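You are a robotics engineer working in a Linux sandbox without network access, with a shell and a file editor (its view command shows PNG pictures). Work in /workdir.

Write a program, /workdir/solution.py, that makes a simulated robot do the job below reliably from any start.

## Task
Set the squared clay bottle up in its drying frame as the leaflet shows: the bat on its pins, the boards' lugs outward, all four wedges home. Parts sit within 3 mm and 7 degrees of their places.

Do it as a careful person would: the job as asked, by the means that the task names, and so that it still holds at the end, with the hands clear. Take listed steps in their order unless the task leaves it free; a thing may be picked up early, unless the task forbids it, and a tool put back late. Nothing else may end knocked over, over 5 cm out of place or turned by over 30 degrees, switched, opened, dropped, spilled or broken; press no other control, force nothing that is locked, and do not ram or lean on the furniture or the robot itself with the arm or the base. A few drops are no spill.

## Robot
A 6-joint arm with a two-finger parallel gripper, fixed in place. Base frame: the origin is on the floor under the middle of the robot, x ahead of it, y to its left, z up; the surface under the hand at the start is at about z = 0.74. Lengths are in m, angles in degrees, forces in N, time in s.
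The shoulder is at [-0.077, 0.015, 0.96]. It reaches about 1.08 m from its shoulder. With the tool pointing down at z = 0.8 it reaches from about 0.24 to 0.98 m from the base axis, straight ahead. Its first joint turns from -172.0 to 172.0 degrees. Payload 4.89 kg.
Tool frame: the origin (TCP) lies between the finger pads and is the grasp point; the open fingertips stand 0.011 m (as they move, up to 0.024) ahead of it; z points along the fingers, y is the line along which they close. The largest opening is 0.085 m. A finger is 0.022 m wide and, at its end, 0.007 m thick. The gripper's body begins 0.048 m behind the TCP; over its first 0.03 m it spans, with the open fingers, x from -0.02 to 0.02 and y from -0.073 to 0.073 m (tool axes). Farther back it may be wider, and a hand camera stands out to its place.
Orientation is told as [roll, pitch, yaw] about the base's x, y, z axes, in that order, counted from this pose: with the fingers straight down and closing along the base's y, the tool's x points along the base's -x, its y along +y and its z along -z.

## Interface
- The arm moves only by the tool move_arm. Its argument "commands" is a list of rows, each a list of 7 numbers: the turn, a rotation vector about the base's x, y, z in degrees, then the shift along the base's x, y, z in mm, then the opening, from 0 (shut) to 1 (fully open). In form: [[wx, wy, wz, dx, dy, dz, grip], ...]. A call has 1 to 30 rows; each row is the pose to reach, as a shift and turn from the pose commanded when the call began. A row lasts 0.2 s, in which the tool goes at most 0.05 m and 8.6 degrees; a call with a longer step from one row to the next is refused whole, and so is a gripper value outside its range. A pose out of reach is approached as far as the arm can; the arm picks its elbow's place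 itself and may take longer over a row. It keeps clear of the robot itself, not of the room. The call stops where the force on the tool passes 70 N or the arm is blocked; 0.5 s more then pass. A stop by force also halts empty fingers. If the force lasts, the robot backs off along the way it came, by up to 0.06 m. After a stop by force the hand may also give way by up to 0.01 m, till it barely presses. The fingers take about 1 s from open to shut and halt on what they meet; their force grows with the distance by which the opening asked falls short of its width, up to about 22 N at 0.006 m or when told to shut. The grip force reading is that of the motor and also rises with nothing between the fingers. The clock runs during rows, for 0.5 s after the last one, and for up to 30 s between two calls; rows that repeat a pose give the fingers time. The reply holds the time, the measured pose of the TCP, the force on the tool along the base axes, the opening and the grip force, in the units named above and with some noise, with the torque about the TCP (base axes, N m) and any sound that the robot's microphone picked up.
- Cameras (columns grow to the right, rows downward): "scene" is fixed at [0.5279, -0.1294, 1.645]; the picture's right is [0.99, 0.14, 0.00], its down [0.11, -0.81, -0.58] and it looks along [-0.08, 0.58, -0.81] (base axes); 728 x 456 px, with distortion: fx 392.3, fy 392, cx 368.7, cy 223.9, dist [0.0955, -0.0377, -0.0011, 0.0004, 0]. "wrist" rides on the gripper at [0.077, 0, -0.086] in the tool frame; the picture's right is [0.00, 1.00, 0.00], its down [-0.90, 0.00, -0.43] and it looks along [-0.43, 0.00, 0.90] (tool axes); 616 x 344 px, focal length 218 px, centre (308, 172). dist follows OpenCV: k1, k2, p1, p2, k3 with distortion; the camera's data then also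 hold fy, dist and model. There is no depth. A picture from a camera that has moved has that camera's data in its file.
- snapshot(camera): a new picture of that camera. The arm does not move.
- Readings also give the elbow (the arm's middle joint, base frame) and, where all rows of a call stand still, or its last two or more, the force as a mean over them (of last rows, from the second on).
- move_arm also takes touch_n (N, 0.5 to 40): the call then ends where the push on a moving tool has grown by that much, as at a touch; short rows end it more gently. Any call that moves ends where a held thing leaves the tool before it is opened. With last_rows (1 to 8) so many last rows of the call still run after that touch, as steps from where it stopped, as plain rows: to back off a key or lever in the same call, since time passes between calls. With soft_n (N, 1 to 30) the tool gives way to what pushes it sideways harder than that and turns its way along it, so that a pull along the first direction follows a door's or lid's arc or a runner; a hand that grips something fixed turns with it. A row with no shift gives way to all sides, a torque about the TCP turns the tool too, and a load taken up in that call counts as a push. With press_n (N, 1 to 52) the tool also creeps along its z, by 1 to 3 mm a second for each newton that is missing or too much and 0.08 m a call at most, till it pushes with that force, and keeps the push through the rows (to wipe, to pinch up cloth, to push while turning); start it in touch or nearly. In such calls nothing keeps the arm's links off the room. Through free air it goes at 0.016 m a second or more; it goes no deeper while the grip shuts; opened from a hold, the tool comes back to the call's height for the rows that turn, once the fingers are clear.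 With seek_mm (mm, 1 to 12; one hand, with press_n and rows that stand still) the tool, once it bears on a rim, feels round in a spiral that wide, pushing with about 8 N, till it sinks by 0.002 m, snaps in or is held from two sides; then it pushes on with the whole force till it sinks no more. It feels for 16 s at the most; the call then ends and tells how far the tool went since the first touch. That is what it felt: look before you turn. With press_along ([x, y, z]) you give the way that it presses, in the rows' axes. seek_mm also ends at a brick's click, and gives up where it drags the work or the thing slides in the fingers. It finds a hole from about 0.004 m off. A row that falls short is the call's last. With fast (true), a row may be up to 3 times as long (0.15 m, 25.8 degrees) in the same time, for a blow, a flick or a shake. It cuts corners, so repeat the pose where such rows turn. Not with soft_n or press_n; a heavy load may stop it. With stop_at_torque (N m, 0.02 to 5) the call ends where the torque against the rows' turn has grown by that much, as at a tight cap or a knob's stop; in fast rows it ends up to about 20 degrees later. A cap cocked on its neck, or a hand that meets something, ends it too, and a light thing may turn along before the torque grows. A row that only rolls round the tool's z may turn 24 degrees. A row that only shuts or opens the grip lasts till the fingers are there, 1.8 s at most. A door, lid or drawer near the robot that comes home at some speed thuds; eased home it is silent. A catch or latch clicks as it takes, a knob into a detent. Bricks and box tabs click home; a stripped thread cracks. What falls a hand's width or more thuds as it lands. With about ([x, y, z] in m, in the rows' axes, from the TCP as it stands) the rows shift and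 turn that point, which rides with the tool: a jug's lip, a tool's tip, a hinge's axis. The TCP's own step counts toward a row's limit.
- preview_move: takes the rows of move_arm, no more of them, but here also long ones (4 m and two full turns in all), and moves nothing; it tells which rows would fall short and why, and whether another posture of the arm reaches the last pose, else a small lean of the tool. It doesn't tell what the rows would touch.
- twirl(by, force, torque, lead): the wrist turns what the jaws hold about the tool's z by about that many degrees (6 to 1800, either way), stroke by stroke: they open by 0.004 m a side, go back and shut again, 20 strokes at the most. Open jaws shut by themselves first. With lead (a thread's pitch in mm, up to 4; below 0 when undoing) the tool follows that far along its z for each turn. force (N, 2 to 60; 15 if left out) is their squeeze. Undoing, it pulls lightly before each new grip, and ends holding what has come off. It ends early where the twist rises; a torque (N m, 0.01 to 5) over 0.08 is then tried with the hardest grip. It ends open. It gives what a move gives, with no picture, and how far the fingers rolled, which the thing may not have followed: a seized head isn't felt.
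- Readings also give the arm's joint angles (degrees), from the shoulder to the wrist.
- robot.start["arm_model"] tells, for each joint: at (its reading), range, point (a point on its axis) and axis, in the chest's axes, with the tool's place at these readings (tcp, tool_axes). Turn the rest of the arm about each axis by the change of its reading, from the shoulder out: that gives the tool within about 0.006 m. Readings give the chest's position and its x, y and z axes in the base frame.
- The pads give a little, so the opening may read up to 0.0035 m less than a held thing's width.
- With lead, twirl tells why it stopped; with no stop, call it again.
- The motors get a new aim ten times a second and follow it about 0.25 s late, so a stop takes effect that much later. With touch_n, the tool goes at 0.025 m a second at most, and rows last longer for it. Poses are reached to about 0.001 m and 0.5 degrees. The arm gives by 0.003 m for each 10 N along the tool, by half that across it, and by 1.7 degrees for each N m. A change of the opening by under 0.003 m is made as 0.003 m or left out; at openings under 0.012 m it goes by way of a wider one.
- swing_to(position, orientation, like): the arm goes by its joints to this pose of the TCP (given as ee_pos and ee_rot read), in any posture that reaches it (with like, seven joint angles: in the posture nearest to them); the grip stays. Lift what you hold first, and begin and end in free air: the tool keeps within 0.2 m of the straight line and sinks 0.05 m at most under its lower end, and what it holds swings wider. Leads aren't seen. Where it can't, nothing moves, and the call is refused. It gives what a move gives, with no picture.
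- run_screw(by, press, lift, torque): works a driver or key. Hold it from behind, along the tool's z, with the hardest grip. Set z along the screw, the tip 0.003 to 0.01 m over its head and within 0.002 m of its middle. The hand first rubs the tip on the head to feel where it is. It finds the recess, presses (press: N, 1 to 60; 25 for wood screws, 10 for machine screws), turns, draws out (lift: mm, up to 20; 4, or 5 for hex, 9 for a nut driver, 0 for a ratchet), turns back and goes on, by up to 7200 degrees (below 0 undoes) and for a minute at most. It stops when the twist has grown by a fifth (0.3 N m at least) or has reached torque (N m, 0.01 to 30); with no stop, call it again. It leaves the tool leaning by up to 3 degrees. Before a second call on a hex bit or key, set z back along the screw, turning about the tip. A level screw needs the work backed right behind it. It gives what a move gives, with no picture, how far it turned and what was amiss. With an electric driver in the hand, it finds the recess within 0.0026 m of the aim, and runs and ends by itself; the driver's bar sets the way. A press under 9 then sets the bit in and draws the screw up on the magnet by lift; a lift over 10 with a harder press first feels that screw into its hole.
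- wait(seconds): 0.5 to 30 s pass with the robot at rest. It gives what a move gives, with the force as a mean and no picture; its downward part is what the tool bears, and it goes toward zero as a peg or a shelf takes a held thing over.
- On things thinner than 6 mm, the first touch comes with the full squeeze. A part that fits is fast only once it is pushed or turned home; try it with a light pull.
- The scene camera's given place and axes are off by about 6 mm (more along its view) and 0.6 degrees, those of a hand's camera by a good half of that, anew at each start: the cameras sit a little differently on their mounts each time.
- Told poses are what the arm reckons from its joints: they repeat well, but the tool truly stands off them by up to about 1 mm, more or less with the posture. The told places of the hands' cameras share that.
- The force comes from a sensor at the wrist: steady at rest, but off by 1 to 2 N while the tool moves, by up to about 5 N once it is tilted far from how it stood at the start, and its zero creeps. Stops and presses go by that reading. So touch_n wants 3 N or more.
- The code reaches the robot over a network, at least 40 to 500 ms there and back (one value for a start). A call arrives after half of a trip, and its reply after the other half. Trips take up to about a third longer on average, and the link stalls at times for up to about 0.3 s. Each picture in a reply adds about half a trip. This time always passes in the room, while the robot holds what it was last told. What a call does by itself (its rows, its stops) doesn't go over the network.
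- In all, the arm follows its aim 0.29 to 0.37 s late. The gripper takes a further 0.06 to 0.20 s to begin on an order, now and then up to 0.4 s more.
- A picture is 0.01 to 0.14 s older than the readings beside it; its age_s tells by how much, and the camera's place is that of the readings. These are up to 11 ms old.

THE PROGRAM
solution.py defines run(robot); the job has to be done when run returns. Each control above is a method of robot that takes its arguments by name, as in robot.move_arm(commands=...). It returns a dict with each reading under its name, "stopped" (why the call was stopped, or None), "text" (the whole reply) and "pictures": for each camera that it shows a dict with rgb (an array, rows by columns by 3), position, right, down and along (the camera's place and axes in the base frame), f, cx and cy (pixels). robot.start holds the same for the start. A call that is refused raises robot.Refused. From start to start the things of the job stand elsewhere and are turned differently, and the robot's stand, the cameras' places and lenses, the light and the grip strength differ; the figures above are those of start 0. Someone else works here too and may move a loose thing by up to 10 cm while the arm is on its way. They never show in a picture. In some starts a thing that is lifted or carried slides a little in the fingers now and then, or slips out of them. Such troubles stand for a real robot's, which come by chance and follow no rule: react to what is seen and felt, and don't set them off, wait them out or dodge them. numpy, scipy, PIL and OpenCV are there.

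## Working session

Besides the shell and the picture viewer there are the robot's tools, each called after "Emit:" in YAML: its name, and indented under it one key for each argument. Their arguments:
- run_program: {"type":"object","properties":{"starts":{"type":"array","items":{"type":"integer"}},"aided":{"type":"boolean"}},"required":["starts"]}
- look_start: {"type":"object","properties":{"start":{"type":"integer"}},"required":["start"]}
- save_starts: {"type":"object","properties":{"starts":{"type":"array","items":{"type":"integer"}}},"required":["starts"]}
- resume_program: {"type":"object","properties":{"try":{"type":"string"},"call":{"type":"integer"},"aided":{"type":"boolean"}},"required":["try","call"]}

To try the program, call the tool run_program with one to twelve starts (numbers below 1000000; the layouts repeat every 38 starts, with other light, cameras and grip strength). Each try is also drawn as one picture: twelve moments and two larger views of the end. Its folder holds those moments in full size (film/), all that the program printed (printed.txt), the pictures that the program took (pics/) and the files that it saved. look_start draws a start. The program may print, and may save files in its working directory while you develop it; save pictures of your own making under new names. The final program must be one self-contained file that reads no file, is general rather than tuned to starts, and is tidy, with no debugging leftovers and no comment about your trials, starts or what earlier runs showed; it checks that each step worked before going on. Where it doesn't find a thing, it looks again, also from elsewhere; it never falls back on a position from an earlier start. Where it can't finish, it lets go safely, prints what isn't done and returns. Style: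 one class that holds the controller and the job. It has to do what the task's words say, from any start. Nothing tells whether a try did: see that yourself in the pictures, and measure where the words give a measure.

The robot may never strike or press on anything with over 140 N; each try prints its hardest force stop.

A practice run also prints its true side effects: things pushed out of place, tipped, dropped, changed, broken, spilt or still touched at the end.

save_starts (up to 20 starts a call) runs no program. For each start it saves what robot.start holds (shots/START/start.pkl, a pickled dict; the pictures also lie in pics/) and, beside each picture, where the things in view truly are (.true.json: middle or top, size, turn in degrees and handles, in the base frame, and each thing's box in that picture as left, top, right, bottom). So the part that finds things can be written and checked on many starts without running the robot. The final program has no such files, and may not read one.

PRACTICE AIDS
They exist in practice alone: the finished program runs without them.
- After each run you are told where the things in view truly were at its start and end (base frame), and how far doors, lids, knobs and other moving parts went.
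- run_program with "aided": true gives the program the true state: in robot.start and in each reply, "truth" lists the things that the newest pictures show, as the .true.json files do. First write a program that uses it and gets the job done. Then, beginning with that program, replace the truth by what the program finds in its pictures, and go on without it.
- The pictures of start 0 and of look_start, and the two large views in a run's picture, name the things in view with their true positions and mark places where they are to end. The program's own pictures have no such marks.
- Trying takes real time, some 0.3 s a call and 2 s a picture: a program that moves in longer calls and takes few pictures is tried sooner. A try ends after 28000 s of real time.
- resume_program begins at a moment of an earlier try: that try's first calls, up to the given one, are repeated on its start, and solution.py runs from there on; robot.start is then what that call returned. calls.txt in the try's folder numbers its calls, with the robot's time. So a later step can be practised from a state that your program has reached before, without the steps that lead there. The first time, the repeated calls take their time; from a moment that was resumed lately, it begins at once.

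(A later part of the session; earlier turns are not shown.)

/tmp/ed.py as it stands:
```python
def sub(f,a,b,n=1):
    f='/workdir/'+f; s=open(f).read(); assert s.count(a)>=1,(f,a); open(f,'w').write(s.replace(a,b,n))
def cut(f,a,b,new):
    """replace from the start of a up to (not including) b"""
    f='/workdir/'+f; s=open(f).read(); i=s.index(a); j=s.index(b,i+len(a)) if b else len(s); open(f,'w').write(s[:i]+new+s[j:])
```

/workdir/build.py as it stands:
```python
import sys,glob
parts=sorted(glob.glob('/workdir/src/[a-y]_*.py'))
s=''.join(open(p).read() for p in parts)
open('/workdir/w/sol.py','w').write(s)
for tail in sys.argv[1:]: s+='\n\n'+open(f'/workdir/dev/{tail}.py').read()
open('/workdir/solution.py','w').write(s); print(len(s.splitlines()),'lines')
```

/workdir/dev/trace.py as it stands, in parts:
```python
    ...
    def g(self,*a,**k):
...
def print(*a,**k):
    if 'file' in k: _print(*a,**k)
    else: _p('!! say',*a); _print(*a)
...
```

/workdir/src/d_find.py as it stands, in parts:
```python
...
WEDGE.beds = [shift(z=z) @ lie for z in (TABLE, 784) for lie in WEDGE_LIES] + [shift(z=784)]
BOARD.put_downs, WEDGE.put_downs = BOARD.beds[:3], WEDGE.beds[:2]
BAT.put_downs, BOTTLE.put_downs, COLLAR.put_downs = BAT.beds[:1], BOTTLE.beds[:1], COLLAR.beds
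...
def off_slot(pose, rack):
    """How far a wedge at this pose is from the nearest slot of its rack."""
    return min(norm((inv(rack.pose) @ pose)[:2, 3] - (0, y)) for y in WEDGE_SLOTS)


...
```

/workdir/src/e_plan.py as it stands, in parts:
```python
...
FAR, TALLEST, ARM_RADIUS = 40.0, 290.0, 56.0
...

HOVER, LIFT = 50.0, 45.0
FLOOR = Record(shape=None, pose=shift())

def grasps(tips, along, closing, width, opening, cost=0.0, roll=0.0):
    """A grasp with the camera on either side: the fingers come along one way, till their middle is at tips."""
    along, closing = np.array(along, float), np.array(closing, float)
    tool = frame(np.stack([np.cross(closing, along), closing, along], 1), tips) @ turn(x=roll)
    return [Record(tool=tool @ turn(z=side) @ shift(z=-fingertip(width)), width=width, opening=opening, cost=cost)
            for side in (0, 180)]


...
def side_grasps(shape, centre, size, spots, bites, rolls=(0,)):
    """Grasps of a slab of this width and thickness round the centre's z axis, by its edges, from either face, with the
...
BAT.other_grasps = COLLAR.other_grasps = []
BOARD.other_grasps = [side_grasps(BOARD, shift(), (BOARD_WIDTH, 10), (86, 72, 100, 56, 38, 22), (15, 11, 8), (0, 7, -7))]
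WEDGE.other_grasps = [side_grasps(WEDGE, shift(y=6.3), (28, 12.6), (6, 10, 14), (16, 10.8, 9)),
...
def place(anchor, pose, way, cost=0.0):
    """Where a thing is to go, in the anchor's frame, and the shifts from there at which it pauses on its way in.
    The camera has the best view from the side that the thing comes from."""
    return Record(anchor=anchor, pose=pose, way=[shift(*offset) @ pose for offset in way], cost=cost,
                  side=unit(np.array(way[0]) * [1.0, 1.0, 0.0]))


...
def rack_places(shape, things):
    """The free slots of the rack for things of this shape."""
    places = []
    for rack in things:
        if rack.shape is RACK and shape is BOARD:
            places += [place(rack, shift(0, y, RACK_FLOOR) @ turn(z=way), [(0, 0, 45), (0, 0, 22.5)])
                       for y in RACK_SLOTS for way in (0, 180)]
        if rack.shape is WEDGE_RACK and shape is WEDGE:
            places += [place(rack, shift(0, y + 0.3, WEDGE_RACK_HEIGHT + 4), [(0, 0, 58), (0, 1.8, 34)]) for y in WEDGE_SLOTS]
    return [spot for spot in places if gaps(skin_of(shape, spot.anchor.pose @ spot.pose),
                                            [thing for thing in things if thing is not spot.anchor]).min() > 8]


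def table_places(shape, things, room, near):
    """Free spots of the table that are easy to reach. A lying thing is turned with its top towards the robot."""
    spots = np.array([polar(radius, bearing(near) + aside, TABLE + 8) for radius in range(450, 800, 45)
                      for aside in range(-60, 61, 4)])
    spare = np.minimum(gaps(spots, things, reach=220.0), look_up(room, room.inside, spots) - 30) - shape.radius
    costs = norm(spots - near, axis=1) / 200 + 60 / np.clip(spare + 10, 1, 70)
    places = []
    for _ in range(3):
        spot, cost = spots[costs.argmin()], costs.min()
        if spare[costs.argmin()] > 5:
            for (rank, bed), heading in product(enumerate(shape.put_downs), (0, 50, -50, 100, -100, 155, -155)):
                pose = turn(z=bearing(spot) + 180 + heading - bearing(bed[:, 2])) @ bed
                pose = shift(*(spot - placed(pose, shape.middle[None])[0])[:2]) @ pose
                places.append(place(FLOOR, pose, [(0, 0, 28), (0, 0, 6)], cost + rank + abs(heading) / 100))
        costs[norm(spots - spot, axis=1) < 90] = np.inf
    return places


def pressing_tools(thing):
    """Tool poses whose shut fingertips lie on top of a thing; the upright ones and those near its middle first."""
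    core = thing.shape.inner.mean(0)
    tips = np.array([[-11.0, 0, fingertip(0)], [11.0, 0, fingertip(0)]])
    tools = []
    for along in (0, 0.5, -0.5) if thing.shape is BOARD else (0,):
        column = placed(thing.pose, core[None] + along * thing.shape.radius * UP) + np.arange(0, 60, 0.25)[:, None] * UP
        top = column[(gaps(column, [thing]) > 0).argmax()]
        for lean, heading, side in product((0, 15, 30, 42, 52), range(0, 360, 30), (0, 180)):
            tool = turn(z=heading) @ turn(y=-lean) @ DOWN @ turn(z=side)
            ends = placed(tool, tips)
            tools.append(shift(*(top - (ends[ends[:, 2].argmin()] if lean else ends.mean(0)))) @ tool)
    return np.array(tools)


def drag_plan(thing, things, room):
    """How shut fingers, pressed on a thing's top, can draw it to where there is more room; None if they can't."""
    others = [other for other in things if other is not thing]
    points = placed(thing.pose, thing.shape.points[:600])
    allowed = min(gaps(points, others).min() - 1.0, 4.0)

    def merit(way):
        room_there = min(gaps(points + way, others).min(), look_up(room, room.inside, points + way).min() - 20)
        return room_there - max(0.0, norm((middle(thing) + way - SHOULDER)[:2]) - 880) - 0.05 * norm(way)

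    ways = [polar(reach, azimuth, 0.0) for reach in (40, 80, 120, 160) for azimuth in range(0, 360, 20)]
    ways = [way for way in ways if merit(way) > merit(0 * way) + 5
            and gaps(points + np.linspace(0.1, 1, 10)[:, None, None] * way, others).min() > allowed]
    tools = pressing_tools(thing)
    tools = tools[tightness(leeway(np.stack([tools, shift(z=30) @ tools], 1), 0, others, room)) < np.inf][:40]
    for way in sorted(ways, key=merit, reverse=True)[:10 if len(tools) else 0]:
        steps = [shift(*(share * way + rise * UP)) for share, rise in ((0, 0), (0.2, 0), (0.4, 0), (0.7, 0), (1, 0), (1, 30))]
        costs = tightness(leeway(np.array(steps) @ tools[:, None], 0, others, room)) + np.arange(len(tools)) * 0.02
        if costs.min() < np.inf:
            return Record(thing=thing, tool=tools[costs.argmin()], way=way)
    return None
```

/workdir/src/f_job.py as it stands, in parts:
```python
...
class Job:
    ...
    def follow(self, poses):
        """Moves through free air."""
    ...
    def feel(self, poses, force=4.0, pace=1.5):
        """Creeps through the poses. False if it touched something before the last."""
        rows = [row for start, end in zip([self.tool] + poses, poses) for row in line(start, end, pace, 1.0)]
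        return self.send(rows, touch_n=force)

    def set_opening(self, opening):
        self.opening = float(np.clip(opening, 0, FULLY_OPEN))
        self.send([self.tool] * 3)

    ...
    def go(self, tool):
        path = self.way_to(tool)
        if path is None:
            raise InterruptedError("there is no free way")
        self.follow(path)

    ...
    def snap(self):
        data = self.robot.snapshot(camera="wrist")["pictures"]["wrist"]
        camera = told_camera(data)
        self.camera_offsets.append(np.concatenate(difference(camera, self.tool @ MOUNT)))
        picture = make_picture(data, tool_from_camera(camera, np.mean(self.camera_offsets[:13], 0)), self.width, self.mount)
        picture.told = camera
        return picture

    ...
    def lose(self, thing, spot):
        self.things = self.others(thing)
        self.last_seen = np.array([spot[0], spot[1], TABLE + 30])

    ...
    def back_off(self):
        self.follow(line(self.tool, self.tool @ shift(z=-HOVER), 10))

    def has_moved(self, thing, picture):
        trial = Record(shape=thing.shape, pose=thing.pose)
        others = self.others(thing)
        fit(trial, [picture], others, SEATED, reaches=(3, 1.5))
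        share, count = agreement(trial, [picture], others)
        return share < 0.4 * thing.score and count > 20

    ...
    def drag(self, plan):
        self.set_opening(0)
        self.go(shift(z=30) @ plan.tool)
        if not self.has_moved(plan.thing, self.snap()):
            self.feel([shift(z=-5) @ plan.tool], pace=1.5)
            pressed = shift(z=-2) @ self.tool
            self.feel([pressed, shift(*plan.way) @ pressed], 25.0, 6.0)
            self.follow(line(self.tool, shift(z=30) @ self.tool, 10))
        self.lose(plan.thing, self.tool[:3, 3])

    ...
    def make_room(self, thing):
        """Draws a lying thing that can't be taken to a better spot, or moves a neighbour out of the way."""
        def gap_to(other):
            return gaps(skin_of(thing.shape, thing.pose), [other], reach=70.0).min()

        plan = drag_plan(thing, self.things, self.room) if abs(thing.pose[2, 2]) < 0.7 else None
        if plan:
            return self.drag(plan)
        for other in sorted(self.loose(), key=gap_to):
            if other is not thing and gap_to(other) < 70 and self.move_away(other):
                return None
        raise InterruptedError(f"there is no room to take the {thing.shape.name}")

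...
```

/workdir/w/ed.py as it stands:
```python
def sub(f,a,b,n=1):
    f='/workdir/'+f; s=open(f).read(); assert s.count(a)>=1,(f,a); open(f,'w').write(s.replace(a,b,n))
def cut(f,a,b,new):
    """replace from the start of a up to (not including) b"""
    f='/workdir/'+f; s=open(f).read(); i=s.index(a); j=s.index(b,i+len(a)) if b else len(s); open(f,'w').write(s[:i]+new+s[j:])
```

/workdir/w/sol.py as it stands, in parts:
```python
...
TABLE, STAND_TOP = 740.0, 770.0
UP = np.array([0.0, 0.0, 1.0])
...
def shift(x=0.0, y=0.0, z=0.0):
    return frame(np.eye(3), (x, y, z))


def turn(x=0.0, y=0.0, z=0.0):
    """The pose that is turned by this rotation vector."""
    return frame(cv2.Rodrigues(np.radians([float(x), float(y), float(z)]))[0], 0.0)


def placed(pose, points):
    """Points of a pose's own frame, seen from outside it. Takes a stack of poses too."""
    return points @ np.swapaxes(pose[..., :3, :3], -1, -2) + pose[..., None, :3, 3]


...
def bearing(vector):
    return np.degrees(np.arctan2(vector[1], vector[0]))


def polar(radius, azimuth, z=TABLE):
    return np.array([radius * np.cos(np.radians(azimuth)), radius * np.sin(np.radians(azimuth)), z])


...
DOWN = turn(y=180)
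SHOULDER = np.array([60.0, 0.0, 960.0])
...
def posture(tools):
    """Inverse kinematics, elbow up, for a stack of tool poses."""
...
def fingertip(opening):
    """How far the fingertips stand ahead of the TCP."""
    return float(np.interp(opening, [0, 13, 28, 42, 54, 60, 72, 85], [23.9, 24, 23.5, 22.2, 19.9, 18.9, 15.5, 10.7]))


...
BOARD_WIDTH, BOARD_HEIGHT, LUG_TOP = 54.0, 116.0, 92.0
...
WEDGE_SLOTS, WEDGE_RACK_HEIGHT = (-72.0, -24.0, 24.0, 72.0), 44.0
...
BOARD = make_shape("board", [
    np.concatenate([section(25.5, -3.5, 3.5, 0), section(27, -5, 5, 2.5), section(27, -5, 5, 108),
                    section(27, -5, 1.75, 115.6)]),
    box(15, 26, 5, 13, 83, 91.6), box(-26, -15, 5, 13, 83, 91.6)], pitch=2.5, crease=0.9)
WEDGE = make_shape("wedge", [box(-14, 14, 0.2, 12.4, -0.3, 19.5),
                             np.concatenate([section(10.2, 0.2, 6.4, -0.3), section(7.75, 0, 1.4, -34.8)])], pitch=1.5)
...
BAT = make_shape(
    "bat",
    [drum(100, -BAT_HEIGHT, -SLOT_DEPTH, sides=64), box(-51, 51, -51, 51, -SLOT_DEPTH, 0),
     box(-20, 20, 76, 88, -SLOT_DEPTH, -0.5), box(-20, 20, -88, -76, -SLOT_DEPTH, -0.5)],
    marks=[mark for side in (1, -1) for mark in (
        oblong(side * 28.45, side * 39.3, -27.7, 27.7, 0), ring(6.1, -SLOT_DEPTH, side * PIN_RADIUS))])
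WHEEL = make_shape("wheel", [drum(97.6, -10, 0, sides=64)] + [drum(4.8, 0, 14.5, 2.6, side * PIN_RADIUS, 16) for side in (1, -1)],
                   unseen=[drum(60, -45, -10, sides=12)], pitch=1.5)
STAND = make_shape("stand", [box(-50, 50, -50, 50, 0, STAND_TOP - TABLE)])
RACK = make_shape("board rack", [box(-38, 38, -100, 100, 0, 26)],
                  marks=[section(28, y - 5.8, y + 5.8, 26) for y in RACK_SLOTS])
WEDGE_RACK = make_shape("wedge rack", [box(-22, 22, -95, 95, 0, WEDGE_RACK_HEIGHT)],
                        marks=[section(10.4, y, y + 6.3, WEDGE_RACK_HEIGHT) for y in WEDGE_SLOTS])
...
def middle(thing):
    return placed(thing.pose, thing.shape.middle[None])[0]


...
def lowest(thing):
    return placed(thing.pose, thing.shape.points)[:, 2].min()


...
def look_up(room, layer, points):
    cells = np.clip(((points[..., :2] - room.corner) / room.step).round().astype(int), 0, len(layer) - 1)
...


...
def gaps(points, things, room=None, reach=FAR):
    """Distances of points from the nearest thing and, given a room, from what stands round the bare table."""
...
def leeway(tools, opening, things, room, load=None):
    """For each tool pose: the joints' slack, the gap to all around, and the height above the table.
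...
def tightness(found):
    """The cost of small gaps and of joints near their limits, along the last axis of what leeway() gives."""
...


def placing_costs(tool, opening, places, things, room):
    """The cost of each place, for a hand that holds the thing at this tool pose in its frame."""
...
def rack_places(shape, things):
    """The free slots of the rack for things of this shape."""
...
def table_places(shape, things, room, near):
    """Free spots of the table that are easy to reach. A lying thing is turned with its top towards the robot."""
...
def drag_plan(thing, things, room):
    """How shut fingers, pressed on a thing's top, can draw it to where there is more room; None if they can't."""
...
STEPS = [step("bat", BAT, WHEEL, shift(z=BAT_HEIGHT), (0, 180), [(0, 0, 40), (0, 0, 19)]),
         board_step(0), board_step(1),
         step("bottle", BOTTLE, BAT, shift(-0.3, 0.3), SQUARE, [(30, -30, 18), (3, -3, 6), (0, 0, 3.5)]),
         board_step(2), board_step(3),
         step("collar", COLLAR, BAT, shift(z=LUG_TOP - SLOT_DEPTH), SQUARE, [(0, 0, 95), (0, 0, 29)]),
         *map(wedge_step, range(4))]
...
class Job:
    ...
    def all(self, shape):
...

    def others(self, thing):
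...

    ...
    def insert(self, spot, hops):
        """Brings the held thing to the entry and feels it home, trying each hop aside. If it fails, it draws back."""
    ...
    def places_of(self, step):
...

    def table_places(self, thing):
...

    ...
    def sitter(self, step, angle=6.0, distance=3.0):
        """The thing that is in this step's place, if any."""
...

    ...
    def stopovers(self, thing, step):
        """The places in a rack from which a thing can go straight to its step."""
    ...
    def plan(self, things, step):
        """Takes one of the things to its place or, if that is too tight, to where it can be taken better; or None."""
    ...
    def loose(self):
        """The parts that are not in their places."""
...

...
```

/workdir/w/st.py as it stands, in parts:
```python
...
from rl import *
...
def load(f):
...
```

```bash
cd /workdir && cat > w/t_mc.py <<'E'
import sys; sys.path.insert(0,'/workdir/w')
from st import *
def scene(f,upto):
    J=load(f); bat=J.all(BAT)[0]; J.all(STAND)[0].pose=shift(*bat.pose[:2,3],740)@turn(z=bearing(bat.pose[:,0])-25)
    for st in STEPS[:upto]:
        t=[k for k in J.loose() if k.shape is st.shape][0]; sp=J.places_of(st)[0]; t.pose=sp.anchor.pose@sp.pose
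        if st.shape is BAT and t.pose[:2,1]@t.pose[:2,3]<0: t.pose=t.pose@turn(z=180)
    return J
def sim(J,t,st,n=7):
    o=[]
    for it in range(n):
        J.tries=it+1; p=J.plan([t],st); O=J.others(t)
        if p is None:
            p=drag_plan(t,J.things,J.room) if abs(t.pose[2,2])<.7 else None
            if p: o.append('DRAG%.0f'%norm(p.way)); t.pose=shift(*p.way)@t.pose; continue
            return o+['NONE']
        spot=p.places[np.argmin(placing_costs(p.grasp.tool,p.grasp.opening,p.places,O,J.room))]
        o.append(getattr(spot.anchor.shape,'name','table')+('/slide' if len(p.out)>1 else '')); t.pose=spot.anchor.pose@spot.pose
        if J.sitter(st): return o
    return o+['LOOP']
def drop(J,t,rng,ends,beds,zs):
    while True:
        a=ends[rng.integers(len(ends))]; w=middle(J.all(WHEEL)[0]); c=a+(w-a)*rng.uniform(0,1)+rng.normal(0,55,3)
        z=zs[rng.integers(len(zs))]; bed=beds[rng.integers(len(beds))]
        if z and not 62<norm((c-w)[:2])<92: continue
        pose=turn(z=rng.uniform(0,360))@shift(z=z)@bed; t.pose=shift(*(c-placed(pose,t.shape.middle[None])[0])[:2])@pose
        pts=placed(t.pose,t.shape.points)+[0,0,.8]
        if 0.2<gaps(pts,J.others(t)).min()<25 and look_up(J.room,J.room.inside,pts).min()>0: return
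if __name__=='__main__':
    kind=sys.argv[1]; F=sorted(glob.glob('/workdir/w/state_*.pkl'))
    for seed in (range(int(sys.argv[2]),int(sys.argv[3])) if len(sys.argv)==4 else map(int,sys.argv[3:])):
        rng=np.random.default_rng(seed); f=F[seed%len(F)]; t0=time.time()
        if kind=='wedge':
            J=scene(f,10); t=J.loose()[0]; st=STEPS[10]; drop(J,t,rng,[middle(J.all(WEDGE_RACK)[0])],WEDGE.beds[:2]*3+WEDGE.beds[2:5],[0,0,0,54.3])
        else:
            J=scene(f,5); t=[k for k in J.loose() if k.shape is BOARD][0]; st=STEPS[5]; drop(J,t,rng,[middle(J.all(RACK)[0])]*3+[middle(J.all(STAND)[0])],BOARD.beds[:2]*4+[shift(z=767)@turn(y=90)],[0])
        d='r%.0f z%.0f up%s gap %.0f'%(norm((middle(t)-middle(J.all(WHEEL)[0]))[:2]),lowest(t),t.pose[2,:3].round().astype(int),gaps(placed(t.pose,t.shape.points),J.others(t)).min())
        o=sim(J,t,st); print(seed,f[-6:-4],d,o,'%.0fs'%(time.time()-t0),flush=True)
E
export OMP_NUM_THREADS=1 OPENBLAS_NUM_THREADS=1; timeout 500 python w/t_mc.py wedge 0 100 > /tmp/o1.txt & timeout 500 python w/t_mc.py board 0 100 > /tmp/o2.txt; wait; for f in /tmp/o1.txt /tmp/o2.txt; do wc -l $f; grep -c DRAG $f; grep -E 'NONE|LOOP' $f; done
```

```text
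100 /tmp/o1.txt
36
0 _0 r105 z740 up[1 0 0] gap 8 ['NONE'] 1s
1 10 r462 z740 up[-1  0  0] gap 5 ['DRAG40', 'NONE'] 1s
2 11 r324 z740 up[ 0 -1  0] gap 10 ['table', 'table', 'table', 'table', 'table', 'table', 'table', 'LOOP'] 5s
3 13 r113 z740 up[ 0  0 -1] gap 5 ['NONE'] 1s
4 15 r113 z740 up[ 0 -1  0] gap 21 ['NONE'] 1s
5 17 r176 z740 up[0 1 0] gap 3 ['DRAG40', 'table', 'table', 'table', 'table', 'table', 'table', 'LOOP'] 3s
6 18 r74 z740 up[-1  0  0] gap 6 ['NONE'] 2s
7 21 r109 z740 up[ 0 -1  0] gap 18 ['NONE'] 3s
10 _7 r101 z740 up[ 0 -1  0] gap 13 ['NONE'] 2s
12 _0 r317 z740 up[ 0 -1  0] gap 19 ['table', 'table', 'table', 'table', 'table', 'table', 'table', 'LOOP'] 5s
14 11 r98 z740 up[ 0 -1  0] gap 22 ['NONE'] 2s
15 13 r377 z740 up[ 0 -1  0] gap 17 ['DRAG40', 'table', 'table', 'table', 'table', 'table', 'table', 'LOOP'] 3s
16 15 r218 z740 up[ 0 -1  0] gap 11 ['table', 'table', 'table', 'table', 'table', 'table', 'table', 'LOOP'] 6s
18 18 r128 z740 up[ 0 -1  0] gap 22 ['DRAG40', 'NONE'] 1s
19 21 r139 z740 up[ 0  0 -1] gap 21 ['NONE'] 0s
25 10 r130 z740 up[-1  0  0] gap 10 ['DRAG40', 'NONE'] 2s
26 11 r175 z740 up[ 0 -1  0] gap 7 ['table', 'table', 'table', 'table', 'table', 'table', 'table', 'LOOP'] 6s
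27 13 r368 z740 up[ 0 -1  0] gap 21 ['table', 'table', 'table', 'table', 'table', 'table', 'table', 'LOOP'] 3s
29 17 r123 z740 up[1 0 0] gap 6 ['NONE'] 1s
30 18 r92 z740 up[ 0 -1  0] gap 11 ['NONE'] 2s
33 _3 r185 z740 up[0 1 0] gap 11 ['DRAG40', 'table', 'table', 'table', 'table', 'table', 'table', 'LOOP'] 5s
38 11 r135 z740 up[ 0 -1  0] gap 22 ['table', 'table', 'table', 'table', 'table', 'table', 'table', 'LOOP'] 7s
39 13 r136 z740 up[1 0 0] gap 11 ['DRAG40', 'NONE'] 2s
40 15 r140 z740 up[-1  0  0] gap 14 ['DRAG40', 'NONE'] 3s
43 21 r98 z740 up[ 0 -1  0] gap 12 ['NONE'] 2s
44 22 r382 z740 up[ 0 -1  0] gap 3 ['DRAG40', 'table', 'table', 'table', 'table', 'table', 'table', 'LOOP'] 4s
45 _3 r98 z740 up[1 0 0] gap 6 ['NONE'] 2s
46 _7 r175 z740 up[-1  0  0] gap 3 ['DRAG40', 'NONE'] 1s
48 _0 r114 z740 up[1 0 0] gap 11 ['DRAG80', 'NONE'] 1s
49 10 r103 z740 up[ 0 -1  0] gap 10 ['NONE'] 2s
51 13 r268 z740 up[ 0 -1  0] gap 13 ['table', 'table', 'table', 'table', 'table', 'table', 'table', 'LOOP'] 6s
52 15 r393 z740 up[ 0 -1  0] gap 13 ['DRAG40', 'table', 'table', 'table', 'table', 'table', 'table', 'LOOP'] 3s
54 18 r106 z740 up[ 0 -1  0] gap 15 ['NONE'] 3s
55 21 r108 z740 up[ 0  0 -1] gap 7 ['NONE'] 1s
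56 22 r102 z740 up[ 0 -1  0] gap 15 ['table/slide', 'table', 'table', 'table', 'table', 'table', 'table', 'LOOP'] 6s
57 _3 r104 z740 up[0 1 0] gap 17 ['NONE'] 2s
65 17 r262 z740 up[ 0  0 -1] gap 2 ['NONE'] 0s
68 22 r142 z740 up[ 0 -1  0] gap 9 ['table', 'table', 'table', 'table', 'table', 'table', 'table', 'LOOP'] 6s
69 _3 r143 z740 up[ 0  0 -1] gap 22 ['NONE'] 1s
71 _9 r180 z740 up[1 0 0] gap 3 ['DRAG40', 'NONE'] 2s
72 _0 r96 z740 up[-1  0  0] gap 6 ['NONE'] 1s
75 13 r131 z740 up[ 0 -1  0] gap 22 ['table', 'table', 'table', 'table', 'table', 'table', 'table', 'LOOP'] 5s
78 18 r332 z740 up[1 0 0] gap 8 ['DRAG80', 'NONE'] 1s
80 22 r112 z740 up[ 0 -1  0] gap 21 ['table/slide', 'table', 'table', 'table', 'table', 'table', 'table', 'LOOP'] 7s
81 _3 r139 z740 up[ 0 -1  0] gap 22 ['DRAG80', 'table', 'table', 'table', 'table', 'table', 'table', 'LOOP'] 4s
83 _9 r123 z740 up[0 1 0] gap 22 ['NONE'] 2s
85 10 r91 z740 up[ 0 -1  0] gap 0 ['NONE'] 3s
86 11 r139 z740 up[1 0 0] gap 16 ['DRAG40', 'NONE'] 2s
87 13 r269 z740 up[ 0  0 -1] gap 18 ['NONE'] 0s
90 18 r111 z740 up[ 0 -1  0] gap 22 ['DRAG40', 'NONE'] 1s
91 21 r246 z740 up[ 0  0 -1] gap 5 ['NONE'] 0s
96 _0 r363 z740 up[ 0 -1  0] gap 25 ['table', 'table', 'table', 'table', 'table', 'table', 'table', 'LOOP'] 4s
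100 /tmp/o2.txt
25
1 10 r121 z740 up[-1  0  0] gap 17 ['DRAG40', 'NONE'] 2s
6 18 r96 z740 up[ 0 -1  0] gap 5 ['NONE'] 7s
7 21 r99 z740 up[0 1 0] gap 11 ['NONE'] 7s
15 13 r100 z740 up[ 0 -1  0] gap 12 ['NONE'] 7s
18 18 r287 z740 up[-1  0  0] gap 10 ['DRAG80', 'NONE'] 1s
21 _3 r257 z740 up[-1  0  0] gap 19 ['DRAG40', 'NONE'] 1s
26 11 r344 z740 up[-1  0  0] gap 4 ['DRAG40', 'NONE'] 1s
41 17 r243 z740 up[-1  0  0] gap 20 ['DRAG40', 'NONE'] 1s
46 _7 r294 z740 up[-1  0  0] gap 5 ['DRAG40', 'NONE'] 1s
64 15 r136 z740 up[-1  0  0] gap 19 ['DRAG40', 'NONE'] 1s
68 22 r194 z740 up[-1  0  0] gap 3 ['DRAG40', 'NONE'] 1s
79 21 r230 z740 up[-1  0  0] gap 5 ['DRAG40', 'NONE'] 1s
81 _3 r158 z740 up[-1  0  0] gap 1 ['DRAG40', 'NONE'] 1s
86 11 r132 z740 up[-1  0  0] gap 14 ['DRAG40', 'NONE'] 1s
88 15 r91 z740 up[ 0 -1  0] gap 3 ['NONE'] 6s
93 _3 r122 z740 up[-1  0  0] gap 3 ['DRAG40', 'NONE'] 1s
97 10 r197 z740 up[-1  0  0] gap 11 ['DRAG80', 'NONE'] 1s
```

```bash
cd /workdir && cat > /tmp/e.py <<'E'
import sys; sys.path.insert(0,'/workdir/w')
from ed import *
sub('src/e_plan.py','''            places += [place(rack, shift(0, y + 0.3, WEDGE_RACK_HEIGHT + 4), [(0, 0, 58), (0, 1.8, 34)]) for y in WEDGE_SLOTS]
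''','''            places += [place(rack, shift(0, y + 3.15, WEDGE_RACK_HEIGHT + 4) @ turn(z=90 - 90 * way) @ shift(y=-2.85),
                             [(0, 0, 58), (0, 1.8 * way, 34)]) for y in WEDGE_SLOTS for way in (1, -1)]
''')
sub('src/d_find.py','''    """How far a wedge at this pose is from the nearest slot of its rack."""
    return min(norm((inv(rack.pose) @ pose)[:2, 3] - (0, y)) for y in WEDGE_SLOTS)''','''    """How far the blade of a wedge at this pose is from the nearest slot of its rack."""
    return min(norm((inv(rack.pose) @ pose @ shift(y=3.15))[:2, 3] - (0, y + 3.15)) for y in WEDGE_SLOTS)''')
sub('src/e_plan.py','''(15, 11, 8), (0, 7, -7))]''','''(15, 11, 8), (0, 7, -7)),
                      side_grasps(BOARD, turn(z=90), (10, BOARD_WIDTH), (66, 52, 104), (30, 22))]''')
sub('src/e_plan.py','for along in (0, 0.5, -0.5) if thing.shape is BOARD else (0,):','for along in {"board": (0, 32, -32, 48, -50), "wedge": (0, -18, -30)}.get(thing.shape.name, (0,)):')
sub('src/e_plan.py','core[None] + along * thing.shape.radius * UP) + np.arange(0, 60, 0.25)[:, None] * UP\n        top = column[(gaps(column, [thing]) > 0).argmax()]',
 'core[None] + along * UP) + np.arange(60, -15, -0.25)[:, None] * UP\n        top = column[(gaps(column, [thing]) < 0).argmax()]')
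sub('src/e_plan.py','(0, 15, 30, 42, 52), range(0, 360, 30)','(0, 15, 30, 42, 52, 62, 72), range(0, 360, 20)')
sub('src/e_plan.py','''    allowed = min(gaps(points, others).min() - 1.0, 4.0)

    def merit''','''    allowed = min(gaps(points, others).min() - 1.0, 4.0)
    if thing.pose[2, 2] > 0.7 or allowed < -8:
        return None

    def merit''')
sub('src/f_job.py','drag_plan(thing, self.things, self.room) if abs(thing.pose[2, 2]) < 0.7 else None','drag_plan(thing, self.things, self.room)')
sub('w/t_mc.py',' if abs(t.pose[2,2])<.7 else None','')
E
python /tmp/e.py; python build.py log trace
cat > w/mc.sh <<'E'
export OMP_NUM_THREADS=1 OPENBLAS_NUM_THREADS=1; cd /workdir
timeout 560 python w/t_mc.py wedge ${1:-0} ${2:-100} > /tmp/o1.txt & timeout 560 python w/t_mc.py board ${1:-0} ${2:-100} > /tmp/o2.txt; wait; for f in /tmp/o1.txt /tmp/o2.txt; do wc -l $f; grep -c DRAG $f; grep -E 'NONE|LOOP' $f | sed "s/'table', 'table', 'table', 'table', /4t /"; done
E
bash w/mc.sh
```

```text
1876 lines
100 /tmp/o1.txt
54
0 _0 r105 z740 up[1 0 0] gap 8 ['DRAG120', 'NONE'] 3s
5 17 r176 z740 up[0 1 0] gap 3 ['DRAG40', 4t 'table', 'table', 'LOOP'] 4s
14 11 r98 z740 up[ 0 -1  0] gap 22 ['NONE'] 3s
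18 18 r128 z740 up[ 0 -1  0] gap 22 ['DRAG40', 'NONE'] 2s
19 21 r139 z740 up[ 0  0 -1] gap 21 ['DRAG120', 'NONE'] 2s
25 10 r130 z740 up[-1  0  0] gap 10 ['DRAG40', 'NONE'] 3s
29 17 r123 z740 up[1 0 0] gap 6 ['DRAG80', 'NONE'] 3s
30 18 r92 z740 up[ 0 -1  0] gap 11 ['NONE'] 4s
33 _3 r185 z740 up[0 1 0] gap 11 ['DRAG40', 4t 'table', 'table', 'LOOP'] 5s
39 13 r136 z740 up[1 0 0] gap 11 ['DRAG40', 'NONE'] 3s
40 15 r140 z740 up[-1  0  0] gap 14 ['DRAG40', 'NONE'] 3s
43 21 r98 z740 up[ 0 -1  0] gap 12 ['DRAG120', 'NONE'] 4s
46 _7 r175 z740 up[-1  0  0] gap 3 ['DRAG40', 'NONE'] 1s
48 _0 r114 z740 up[1 0 0] gap 11 ['DRAG80', 'NONE'] 2s
55 21 r108 z740 up[ 0  0 -1] gap 7 ['DRAG40', 'NONE'] 2s
57 _3 r104 z740 up[0 1 0] gap 17 ['NONE'] 3s
65 17 r262 z740 up[ 0  0 -1] gap 2 ['DRAG40', 'NONE'] 1s
69 _3 r143 z740 up[ 0  0 -1] gap 22 ['DRAG80', 'NONE'] 2s
71 _9 r180 z740 up[1 0 0] gap 3 ['DRAG40', 'NONE'] 2s
72 _0 r96 z740 up[-1  0  0] gap 6 ['DRAG120', 'NONE'] 3s
81 _3 r139 z740 up[ 0 -1  0] gap 22 ['DRAG80', 4t 'table', 'table', 'LOOP'] 5s
83 _9 r123 z740 up[0 1 0] gap 22 ['DRAG80', 4t 'table', 'table', 'LOOP'] 6s
85 10 r91 z740 up[ 0 -1  0] gap 0 ['NONE'] 4s
86 11 r139 z740 up[1 0 0] gap 16 ['DRAG40', 'NONE'] 3s
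87 13 r269 z740 up[ 0  0 -1] gap 18 ['DRAG40', 'NONE'] 1s
90 18 r111 z740 up[ 0 -1  0] gap 22 ['DRAG40', 'NONE'] 3s
91 21 r246 z740 up[ 0  0 -1] gap 5 ['DRAG40', 'NONE'] 1s
100 /tmp/o2.txt
16
```

```bash
cd /workdir && cat > /tmp/a.py <<'E'
import sys; sys.path.insert(0,'/workdir/w')
from t_mc import *
F=sorted(glob.glob('/workdir/w/state_*.pkl'))
print([len(o) for o in WEDGE.other_grasps],[len(o) for o in BOARD.other_grasps])
for seed in (46,5,33,87,18):
    rng=np.random.default_rng(seed); f=F[seed%len(F)]
    J=scene(f,10); t=J.loose()[0]; st=STEPS[10]; drop(J,t,rng,[middle(J.all(WEDGE_RACK)[0])],WEDGE.beds[:2]*3+WEDGE.beds[2:5],[0,0,0,54.3])
    print(seed,sim(J,t,st,2),middle(t),t.pose[2,:3],'rack',J.all(WEDGE_RACK)[0].pose[:3,3],bearing(J.all(WEDGE_RACK)[0].pose[:,1]))
    O=J.others(t); print(' stopovers',len(J.stopovers(t,st)),'of',len(rack_places(WEDGE,O)))
    for opts in WEDGE.other_grasps:
        tools=t.pose@np.array([g.tool for g in opts]); ok=np.flatnonzero((tools[:,2,2]<-.3)&(posture(tools).slack>0))
        if not len(ok): print('  none reachable'); continue
        f=leeway([[x@shift(z=-b) for b in (0,10,25,50)]+[shift(z=45)@x] for x in tools[ok]],opts[0].opening,O,J.room); c=tightness(f)
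        print('  reach',len(ok),'height ok',(f.height.min(1)>1.2).sum(),'take ok',(c<np.inf).sum())
        good=ok[c<np.inf]
        for nm,P in (('rack',rack_places(WEDGE,O)),('table',J.table_places(t))):
            print('    ',nm,sum(placing_costs(opts[i].tool,opts[i].opening,P,O,J.room).min()<np.inf for i in good) if P else 'no places')
E
python /tmp/a.py
```

```text
[288, 192] [1704, 104]
46 ['DRAG40', 'NONE'] [284.09 555.36 754.  ] [-1.  0.  0.] rack [177.9  766.02 739.45] -167.64909358155725
 stopovers 8 of 8
  none reachable
  reach 96 height ok 90 take ok 42
     rack 0
     table 0
5 ['DRAG40', 'table', 'LOOP'] [712.09 106.41 746.2 ] [0. 1. 0.] rack [572.52 366.25 738.92] 167.43401254779454
 stopovers 8 of 8
  reach 144 height ok 90 take ok 12
     rack 0
     table 12
  none reachable
33 ['DRAG40', 'table', 'LOOP'] [445.93 621.59 746.2 ] [0. 1. 0.] rack [160.94 776.1  738.94] -153.82688872060308
 stopovers 8 of 8
  reach 117 height ok 66 take ok 6
     rack 0
     table 6
  none reachable
87 ['DRAG40', 'NONE'] [241.02 792.87 767.65] [ 0.  0. -1.] rack [ 95.3  841.85 739.86] -115.19191486651988
 stopovers 7 of 8
  reach 36 height ok 9 take ok 0
     rack 0
     table 0
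  reach 24 height ok 6 take ok 4
     rack 0
     table 0
18 ['DRAG40', 'NONE'] [352.9  705.96 746.4 ] [ 0. -1.  0.] rack [ 93.47 812.46 740.06] -148.05104612760312
 stopovers 8 of 8
  reach 90 height ok 52 take ok 0
     rack 0
     table 0
  none reachable
```

```bash
cd /workdir && cat > /tmp/a.py <<'E'
import sys; sys.path.insert(0,'/workdir/w')
from t_mc import *
F=sorted(glob.glob('/workdir/w/state_*.pkl'))
for seed,k in ((46,1),(5,0),(33,0)):
    rng=np.random.default_rng(seed); f=F[seed%len(F)]
    J=scene(f,10); t=J.loose()[0]; st=STEPS[10]; drop(J,t,rng,[middle(J.all(WEDGE_RACK)[0])],WEDGE.beds[:2]*3+WEDGE.beds[2:5],[0,0,0,54.3])
    sim(J,t,st,2); O=J.others(t); opts=WEDGE.other_grasps[k]; print(seed,'wheel',middle(J.all(WHEEL)[0]))
    tools=t.pose@np.array([g.tool for g in opts]); ok=np.flatnonzero((tools[:,2,2]<-.3)&(posture(tools).slack>0))
    f=leeway([[x@shift(z=-b) for b in (0,10,25,50)]+[shift(z=45)@x] for x in tools[ok]],opts[0].opening,O,J.room); good=ok[tightness(f)<np.inf]
    P=rack_places(WEDGE,O); rows=[]
    for i in good:
        for j,sp in enumerate(P):
            T=sp.anchor.pose@sp.pose@opts[i].tool; f=leeway([T,T@shift(z=-50)],opts[i].opening,O,J.room); f2=leeway([T,T@shift(z=-50)],opts[i].opening,O,None)
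            rows.append((f.slack.min(),f.gap.min(),f2.gap.min(),f.height.min(),np.degrees(np.arcsin(-opts[i].tool[2,2])),T[2,0],j,*posture(T).joints[0].round()))
    rows=np.array(rows); 
    print(rows[np.lexsort((-rows[:,0],-rows[:,1]))][:6].round(1))
E
python /tmp/a.py
```

```text
46 wheel [445.54 445.28 768.88]
[[  -6.  -40.  -40.    0.   -0.    1.    0.   52.   76.   82.  248.   40. -180.]
 [  -6.  -40.  -40.    0.   -0.    1.    0.   52.   76.   82.  248.   40. -180.]
 [  -6.  -40.  -40.    0.   -0.    1.    0.   52.   77.   81.  248.   40. -180.]
 [  -6.  -40.  -40.    0.   -0.    1.    0.   53.   76.   81.  247.   40. -180.]
 [  -6.  -40.  -40.    0.   -0.    1.    0.   53.   77.   81.  247.   40. -180.]
 [  -6.  -40.  -40.    0.   -0.    1.    0.   53.   77.   80.  247.   40. -180.]]
5 wheel [579.81 -49.52 768.58]
[[-14.  -40.  -40.    0.  -20.   -0.9   1.   11.  100.    0.  -11.   68.  171. ]
 [-14.  -40.  -40.    0.  -20.   -0.9   3.   12.  101.    0.  -11.   67.  171. ]
 [-14.  -40.  -40.    0.  -20.   -0.9   5.   14.  101.    0.  -11.   65.  170. ]
 [-14.  -40.  -40.    0.  -20.    0.9   1.   11.  100.    0.  -11.   68.   -9. ]
 [-14.  -40.  -40.    0.  -20.    0.9   3.   12.  101.    0.  -11.   67.   -9. ]
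 [-14.  -40.  -40.    0.  -20.    0.9   5.   14.  101.    0.  -11.   65.  -10. ]]
33 wheel [444.99 445.53 768.5 ]
[[ -1.9 -40.  -40.    0.  -20.    0.9   0.   84.  108.   12.  245.  143.  151. ]
 [ -2.6 -40.  -40.    0.  -20.    0.9   0.   84.  109.   11.  245.  143.  151. ]
 [ -4.3 -40.  -40.    0.  -20.    0.9   0.   84.  110.   10.  244.  143.  151. ]
 [ -5.2 -40.  -40.    0.  -20.    0.9   0.   84.  110.    9.  244.  143.  151. ]
 [ -7.6 -40.  -40.    0.  -20.    0.9   0.   84.  112.    6.  243.  143.  151. ]
 [ -8.  -40.  -40.    0.  -20.    0.9   2.   88.  105.   20.  253.  146.  148. ]]
```

```bash
cd /workdir && cat >> /tmp/a.py <<'E'
    if seed==46:
        for l in np.unique(rows[:,4].round()):
            r=rows[rows[:,4].round()==l]; r=r[r[:,0]>0]
            print(l,len(r), r[np.argsort(-r[:,1])][:2].round(1))
        print(t.pose, middle(J.all(STAND)[0]))
        break
E
python /tmp/a.py | tail -22
```

```text
46 wheel [445.54 445.28 768.88]
[[  -6.  -40.  -40.    0.   -0.    1.    0.   52.   76.   82.  248.   40. -180.]
 [  -6.  -40.  -40.    0.   -0.    1.    0.   52.   76.   82.  248.   40. -180.]
 [  -6.  -40.  -40.    0.   -0.    1.    0.   52.   77.   81.  248.   40. -180.]
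 [  -6.  -40.  -40.    0.   -0.    1.    0.   53.   76.   81.  247.   40. -180.]
 [  -6.  -40.  -40.    0.   -0.    1.    0.   53.   77.   81.  247.   40. -180.]
 [  -6.  -40.  -40.    0.   -0.    1.    0.   53.   77.   80.  247.   40. -180.]]
-40.0 0 []
-20.0 0 []
-0.0 0 []
12.0 48 [[ 10.8 -46.4 -46.4 -14.7  12.   -1.    2.   56.   66.   97.  235.   45.  -12. ]
 [  6.4 -46.4 -46.4  30.5  12.    1.    2.   56.   66.   97.  235.   45.  168. ]]
[[  0.     0.99   0.14 279.05]
 [ -0.     0.14  -0.99 546.9 ]
 [ -1.     0.     0.   754.  ]
 [  0.     0.     0.     1.  ]] [359.88 622.56 755.  ]
```

```bash
cd /workdir && cat > /tmp/e.py <<'E'
import sys; sys.path.insert(0,'/workdir/w')
from ed import *
cut('src/e_plan.py','def table_places(','def pressing_tools(','''def awkwardness(shape, poses, things, room):
    """How tight it would be to take a thing up from each of these poses, by one of its best grasps."""
    best = [grasp for options in [shape.grasps, *shape.other_grasps] for grasp in sorted(options, key=lambda g: g.cost)[:8]]
    tools = np.array(poses)[:, None] @ np.array([grasp.tool for grasp in best])
    costs, downward = np.full(tools.shape[:2], 12.0), tools[..., 2, 2] < -0.5
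    if downward.any():
        found = leeway(np.stack([tools[downward], tools[downward] @ shift(z=-HOVER)], 1), best[-1].opening, things, room)
        found.height[:] = FAR
        costs[downward] = np.minimum(tightness(found), 12.0)
    return costs.min(1)


def table_places(shape, things, room, near):
    """Free spots of the table that are easy to reach. A lying thing is turned with its top towards the robot."""
    spots = np.array([polar(radius, bearing(near) + aside, TABLE + 8) for radius in range(450, 800, 45)
                      for aside in range(-60, 61, 4)])
    spare = np.minimum(gaps(spots, things, reach=220.0), look_up(room, room.inside, spots) - 30) - shape.radius
    costs = norm(spots - near, axis=1) / 200 + 120 / np.clip(spare + 20, 1, 140)
    places = []
    for _ in range(4):
        spot, cost = spots[costs.argmin()], costs.min()
        if spare[costs.argmin()] > 5:
            for (rank, bed), heading in product(enumerate(shape.put_downs), (0, 50, -50, 100, -100, 155, -155)):
                pose = turn(z=bearing(spot) + 180 + heading - bearing(bed[:, 2])) @ bed
                pose = shift(*(spot - placed(pose, shape.middle[None])[0])[:2]) @ pose
                places.append(place(FLOOR, pose, [(0, 0, 28), (0, 0, 6)], cost + rank / 2 + abs(heading) / 100 - 1))
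        costs[norm(spots - spot, axis=1) < 110] = np.inf
    for spot, cost in zip(places, awkwardness(shape, [spot.pose for spot in places], things, room) if places else []):
        spot.cost += cost
    return places


''')
cut('src/e_plan.py','''    def merit(way):''','''    tools = pressing_tools(thing)''','''    ways = np.array([0 * UP] + [polar(reach, azimuth, 0.0) for reach in (40, 80, 120, 170) for azimuth in range(0, 360, 20)])
    ends = points + ways[:, None]
    spare = np.minimum(gaps(ends, others, reach=120.0), look_up(room, room.inside, ends) - 20).min(1)
    overreach = np.maximum(0.0, norm((middle(thing) + ways - SHOULDER)[:, :2], axis=1) - 880)
    awkward = awkwardness(thing.shape, [shift(*way) @ thing.pose for way in ways], others, room)
    merits = spare - overreach - 0.1 * norm(ways, axis=1) - 4 * awkward
    ways = [ways[index] for index in np.argsort(-merits) if merits[index] > merits[0] + 5
            and gaps(points + np.linspace(0.05, 1, 20)[:, None, None] * ways[index], others).min() > allowed]
''')
sub('src/e_plan.py','''    for way in sorted(ways, key=merit, reverse=True)[:10 if len(tools) else 0]:''','''    for way in ways if len(tools) else []:''')
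sub('src/d_find.py','BOARD.beds[:3], WEDGE.beds[:2]','BOARD.beds[:3], WEDGE.beds[:4]')
E
python /tmp/e.py; python build.py log trace; bash w/mc.sh
```

```text
1891 lines
100 /tmp/o1.txt
46
14 11 r98 z740 up[ 0 -1  0] gap 22 ['NONE'] 4s
30 18 r92 z740 up[ 0 -1  0] gap 11 ['NONE'] 4s
31 21 r125 z740 up[0 1 0] gap 22 ['DRAG40', 'NONE'] 3s
57 _3 r104 z740 up[0 1 0] gap 17 ['NONE'] 3s
85 10 r91 z740 up[ 0 -1  0] gap 0 ['NONE'] 4s
100 /tmp/o2.txt
16
```

```bash
cd /workdir && cat > /tmp/e.py <<'E'
import sys; sys.path.insert(0,'/workdir/w')
from ed import *
cut('src/e_plan.py','''    tools = tools[tightness(''',None,'''    entries = [shift(z=rise) @ tools @ shift(z=-back) for rise, back in ((0, 0), (7, 0), (7, 20), (7, HOVER))]
    tools = tools[tightness(leeway(np.stack(entries, 1), 0, others, room)) < np.inf][:40]
    for way in ways if len(tools) else []:
        steps = [shift(*share * way) @ tools for share in (0, 0.15, 0.3, 0.5, 0.75, 1)]
        steps.append(shift(z=7) @ steps[-1] @ shift(z=-HOVER))
        costs = tightness(leeway(np.stack(steps, 1), 0, others, room)) + np.arange(len(tools)) * 0.02
        if costs.min() < np.inf:
            return Record(thing=thing, tool=tools[costs.argmin()], way=way)
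    return None
''')
cut('src/f_job.py','''        self.go(shift(z=30) @ plan.tool)''','''        self.lose(plan.thing, self.tool[:3, 3])''','''        self.go(shift(z=7) @ plan.tool @ shift(z=-HOVER))
        if not self.has_moved(plan.thing, self.snap()):
            if self.feel([shift(z=7) @ plan.tool], pace=2.5):
                self.feel([shift(z=-5) @ plan.tool])
                pressed = shift(z=-2) @ self.tool
                self.feel([pressed, shift(*plan.way) @ pressed], 25.0, 6.0)
                self.follow([shift(z=9) @ self.tool])
            spot = self.tool[:3, 3]
            self.back_off()
''')
E
python /tmp/e.py; grep -n "def drag(self" -A16 src/f_job.py
```

```text
454:    def drag(self, plan):
455-        self.set_opening(0)
456-        self.go(shift(z=7) @ plan.tool @ shift(z=-HOVER))
457-        if not self.has_moved(plan.thing, self.snap()):
458-            if self.feel([shift(z=7) @ plan.tool], pace=2.5):
459-                self.feel([shift(z=-5) @ plan.tool])
460-                pressed = shift(z=-2) @ self.tool
461-                self.feel([pressed, shift(*plan.way) @ pressed], 25.0, 6.0)
462-                self.follow([shift(z=9) @ self.tool])
463-            spot = self.tool[:3, 3]
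464-            self.back_off()
465-        self.lose(plan.thing, self.tool[:3, 3])
466-
467-    # ------------------------------------------------------------ the steps
468-
469-    def on_wheel(self, thing):
470-        return any(norm((middle(thing) - middle(wheel))[:2]) < 90 and lowest(thing) > 778 for wheel in self.all(WHEEL))
```

```bash
cd /workdir && cat > /tmp/e.py <<'E'
import sys; sys.path.insert(0,'/workdir/w')
from ed import *
cut('src/f_job.py','''    def drag(self, plan):''','''    # ------------------------------------------------------------ the steps''','''    def drag(self, plan):
        self.set_opening(0)
        self.go(shift(z=7) @ plan.tool @ shift(z=-HOVER))
        if not self.has_moved(plan.thing, self.snap()):
            if self.feel([shift(z=7) @ plan.tool], pace=2.5):
                self.feel([shift(z=-5) @ plan.tool])
                pressed = shift(z=-2) @ self.tool
                self.feel([pressed, shift(*plan.way) @ pressed], 25.0, 6.0)
                self.follow([shift(z=9) @ self.tool])
            self.back_off()
        self.lose(plan.thing, middle(plan.thing) + 0.7 * plan.way)

''')
E
python /tmp/e.py; python build.py log trace; export OMP_NUM_THREADS=1; python w/t_mc.py wedge x 14 30 31 57 85; bash w/mc.sh 100 200
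```

```text
1895 lines
14 11 r98 z740 up[ 0 -1  0] gap 22 ['NONE'] 5s
30 18 r92 z740 up[ 0 -1  0] gap 11 ['NONE'] 4s
31 21 r125 z740 up[0 1 0] gap 22 ['DRAG40', 'NONE'] 5s
57 _3 r104 z740 up[0 1 0] gap 17 ['DRAG80', 'wedge rack', 'collar'] 4s
85 10 r91 z740 up[ 0 -1  0] gap 0 ['NONE'] 6s
100 /tmp/o1.txt
39
100 15 r112 z740 up[ 0  0 -1] gap 3 ['DRAG80', 'NONE'] 4s
110 11 r92 z740 up[0 1 0] gap 5 ['NONE'] 6s
118 _7 r254 z740 up[ 0  0 -1] gap 11 ['DRAG80', 'NONE'] 1s
125 17 r104 z740 up[ 0 -1  0] gap 22 ['NONE'] 4s
132 _0 r92 z740 up[0 1 0] gap 2 ['NONE'] 6s
141 _3 r89 z740 up[0 1 0] gap 6 ['NONE'] 5s
184 15 r390 z740 up[1 0 0] gap 25 [4t 'table', 'table', 'table', 'LOOP'] 8s
187 21 r133 z740 up[ 0  0 -1] gap 24 ['DRAG120', 'NONE'] 3s
100 /tmp/o2.txt
13
```

```bash
cd /workdir && cat > /tmp/a.py <<'E'
import sys; sys.path.insert(0,'/workdir/w')
from t_mc import *
F=sorted(glob.glob('/workdir/w/state_*.pkl'))
for seed in (14,30,31,125,132,141):
    rng=np.random.default_rng(seed); f=F[seed%len(F)]
    J=scene(f,10); t=J.loose()[0]; st=STEPS[10]; drop(J,t,rng,[middle(J.all(WEDGE_RACK)[0])],WEDGE.beds[:2]*3+WEDGE.beds[2:5],[0,0,0,54.3])
    o=sim(J,t,st,2); O=J.others(t); w=middle(J.all(WHEEL)[0]); R=turn(z=-bearing(w))[:3,:3]
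    tools=pressing_tools(t); E=np.stack([shift(z=rise) @ tools @ shift(z=-back) for rise, back in ((0, 0), (7, 0), (7, 20), (7, HOVER))],1)
    print(seed,o,'wheel r%.0f'%norm(w[:2]),'wedge',(R@(middle(t)-w)).round(),'top dir',(R@t.pose[:3,2]).round(1),'stand',(R@(middle(J.all(STAND)[0])-w)).round(),'clear',look_up(J.room,J.room.clear,middle(t)),
      [(tightness(leeway(E,0,th,rm))<np.inf).sum() for th,rm in ((O,J.room),(O,None),([k for k in O if k.shape is not STAND],J.room))], leeway(E,0,O,J.room).gap.min(1).max())
E
python /tmp/a.py
```

```text
14 ['NONE'] wheel r737 wedge [-93.  33. -22.] top dir [-0.3 -0.9  0. ] stand [ 76. 229. -14.] clear 353.02792 [np.int64(0), np.int64(0), np.int64(0)] -3.8832307788740756
30 ['NONE'] wheel r737 wedge [-37.  84. -23.] top dir [-1.   0.2  0. ] stand [146. 234. -15.] clear 300.43256 [np.int64(0), np.int64(0), np.int64(0)] -3.745898556433331
31 ['DRAG40', 'NONE'] wheel r629 wedge [ 85. 113. -23.] top dir [ 0.9 -0.4  0. ] stand [ 18. 224. -14.] clear 172.10696 [np.int64(83), np.int64(84), np.int64(98)] 26.642004397050698
125 ['NONE'] wheel r582 wedge [-20. 102. -22.] top dir [0.9 0.4 0. ] stand [-13. 239. -14.] clear 309.99536 [np.int64(0), np.int64(0), np.int64(3)] 0.0760046473058793
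132 ['NONE'] wheel r730 wedge [ -5.  92. -23.] top dir [-0.2 -1.   0. ] stand [ 20. 212. -14.] clear 225.99536 [np.int64(0), np.int64(0), np.int64(4)] 0.15597847552145971
141 ['NONE'] wheel r630 wedge [ 77.  45. -22.] top dir [0.2 1.  0. ] stand [ 46. 224. -14.] clear 174.43256 [np.int64(0), np.int64(0), np.int64(0)] -3.83639318678815
```

```bash
cd /workdir && cat > /tmp/e.py <<'E'
import sys; sys.path.insert(0,'/workdir/w')
from ed import *
cut('src/e_plan.py','def pressing_tools(','def drag_plan(','''def pressing_tools(thing):
    """Tool poses whose shut fingertips lie on top of a thing; those near its middle and the upright ones first."""
    tips = np.array([[-11.0, 0, fingertip(0)], [11.0, 0, fingertip(0)]])
    turned = np.array([turn(z=heading) @ turn(y=-lean) @ DOWN @ turn(z=side) for lean, heading, side in product(
        (0, 15, 30, 42, 52, 62, 72), range(0, 360, 20), (0, 180))])
    ends = placed(turned, tips)
    lower = np.where(np.abs(turned[:, 2, :1]) < 0.01, ends.mean(1), ends[np.arange(len(ends)), ends[..., 2].argmin(1)])
    tools = []
    for spot in placed(thing.pose, np.array(PRESS_SPOTS.get(thing.shape.name, [thing.shape.middle]), float)):
        column = spot + np.arange(60, -15, -0.25)[:, None] * UP
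        tools.append(turned.copy())
        tools[-1][:, :3, 3] = column[(gaps(column, [thing]) < 0).argmax()] - lower
    return np.concatenate(tools)


''')
sub('src/e_plan.py','HOVER, LIFT = 50.0, 45.0\n','''HOVER, LIFT, SKIM = 50.0, 45.0, 4.0
PRESS_SPOTS = {"board": [(0, 0, 58), (0, 0, 96), (0, 0, 22), (0, 0, 106), (0, 0, 8), (21, 0, 58), (-21, 0, 58)],
               "wedge": [(0, 6, 9), (0, 6, 16), (10, 6, 9), (-10, 6, 9), (0, 2, -9), (0, 1, -22)]}
''')
sub('src/e_plan.py','((0, 0), (7, 0), (7, 20), (7, HOVER))','((0, 0), (SKIM, 0), (SKIM, 20), (SKIM, HOVER))')
sub('src/e_plan.py','steps.append(shift(z=7)','steps.append(shift(z=SKIM)')
sub('src/e_plan.py','(40, 80, 120, 170)','(40, 80, 120, 170, 230)')
sub('src/f_job.py','shift(z=7) @ plan.tool','shift(z=SKIM) @ plan.tool',2)
sub('src/f_job.py','self.follow([shift(z=9) @ self.tool])','self.follow([shift(z=SKIM + 3) @ self.tool])')
E
python /tmp/e.py; python build.py log trace; export OMP_NUM_THREADS=1; python w/t_mc.py wedge x 14 30 31 57 85 110 125 132 141 184 & python w/t_mc.py board x 6 7 15 88 ; wait
```

```text
1897 lines
14 11 r98 z740 up[ 0 -1  0] gap 22 ['NONE'] 7s
6 18 r96 z740 up[ 0 -1  0] gap 5 ['DRAG120', 'board rack', 'bat'] 11s
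7 21 r99 z740 up[0 1 0] gap 11 ['DRAG230', 'board rack', 'bat'] 11s
15 13 r100 z740 up[ 0 -1  0] gap 12 ['DRAG230', 'board rack', 'bat'] 11s
88 15 r91 z740 up[ 0 -1  0] gap 3 ['DRAG230', 'board rack', 'bat'] 11s
```

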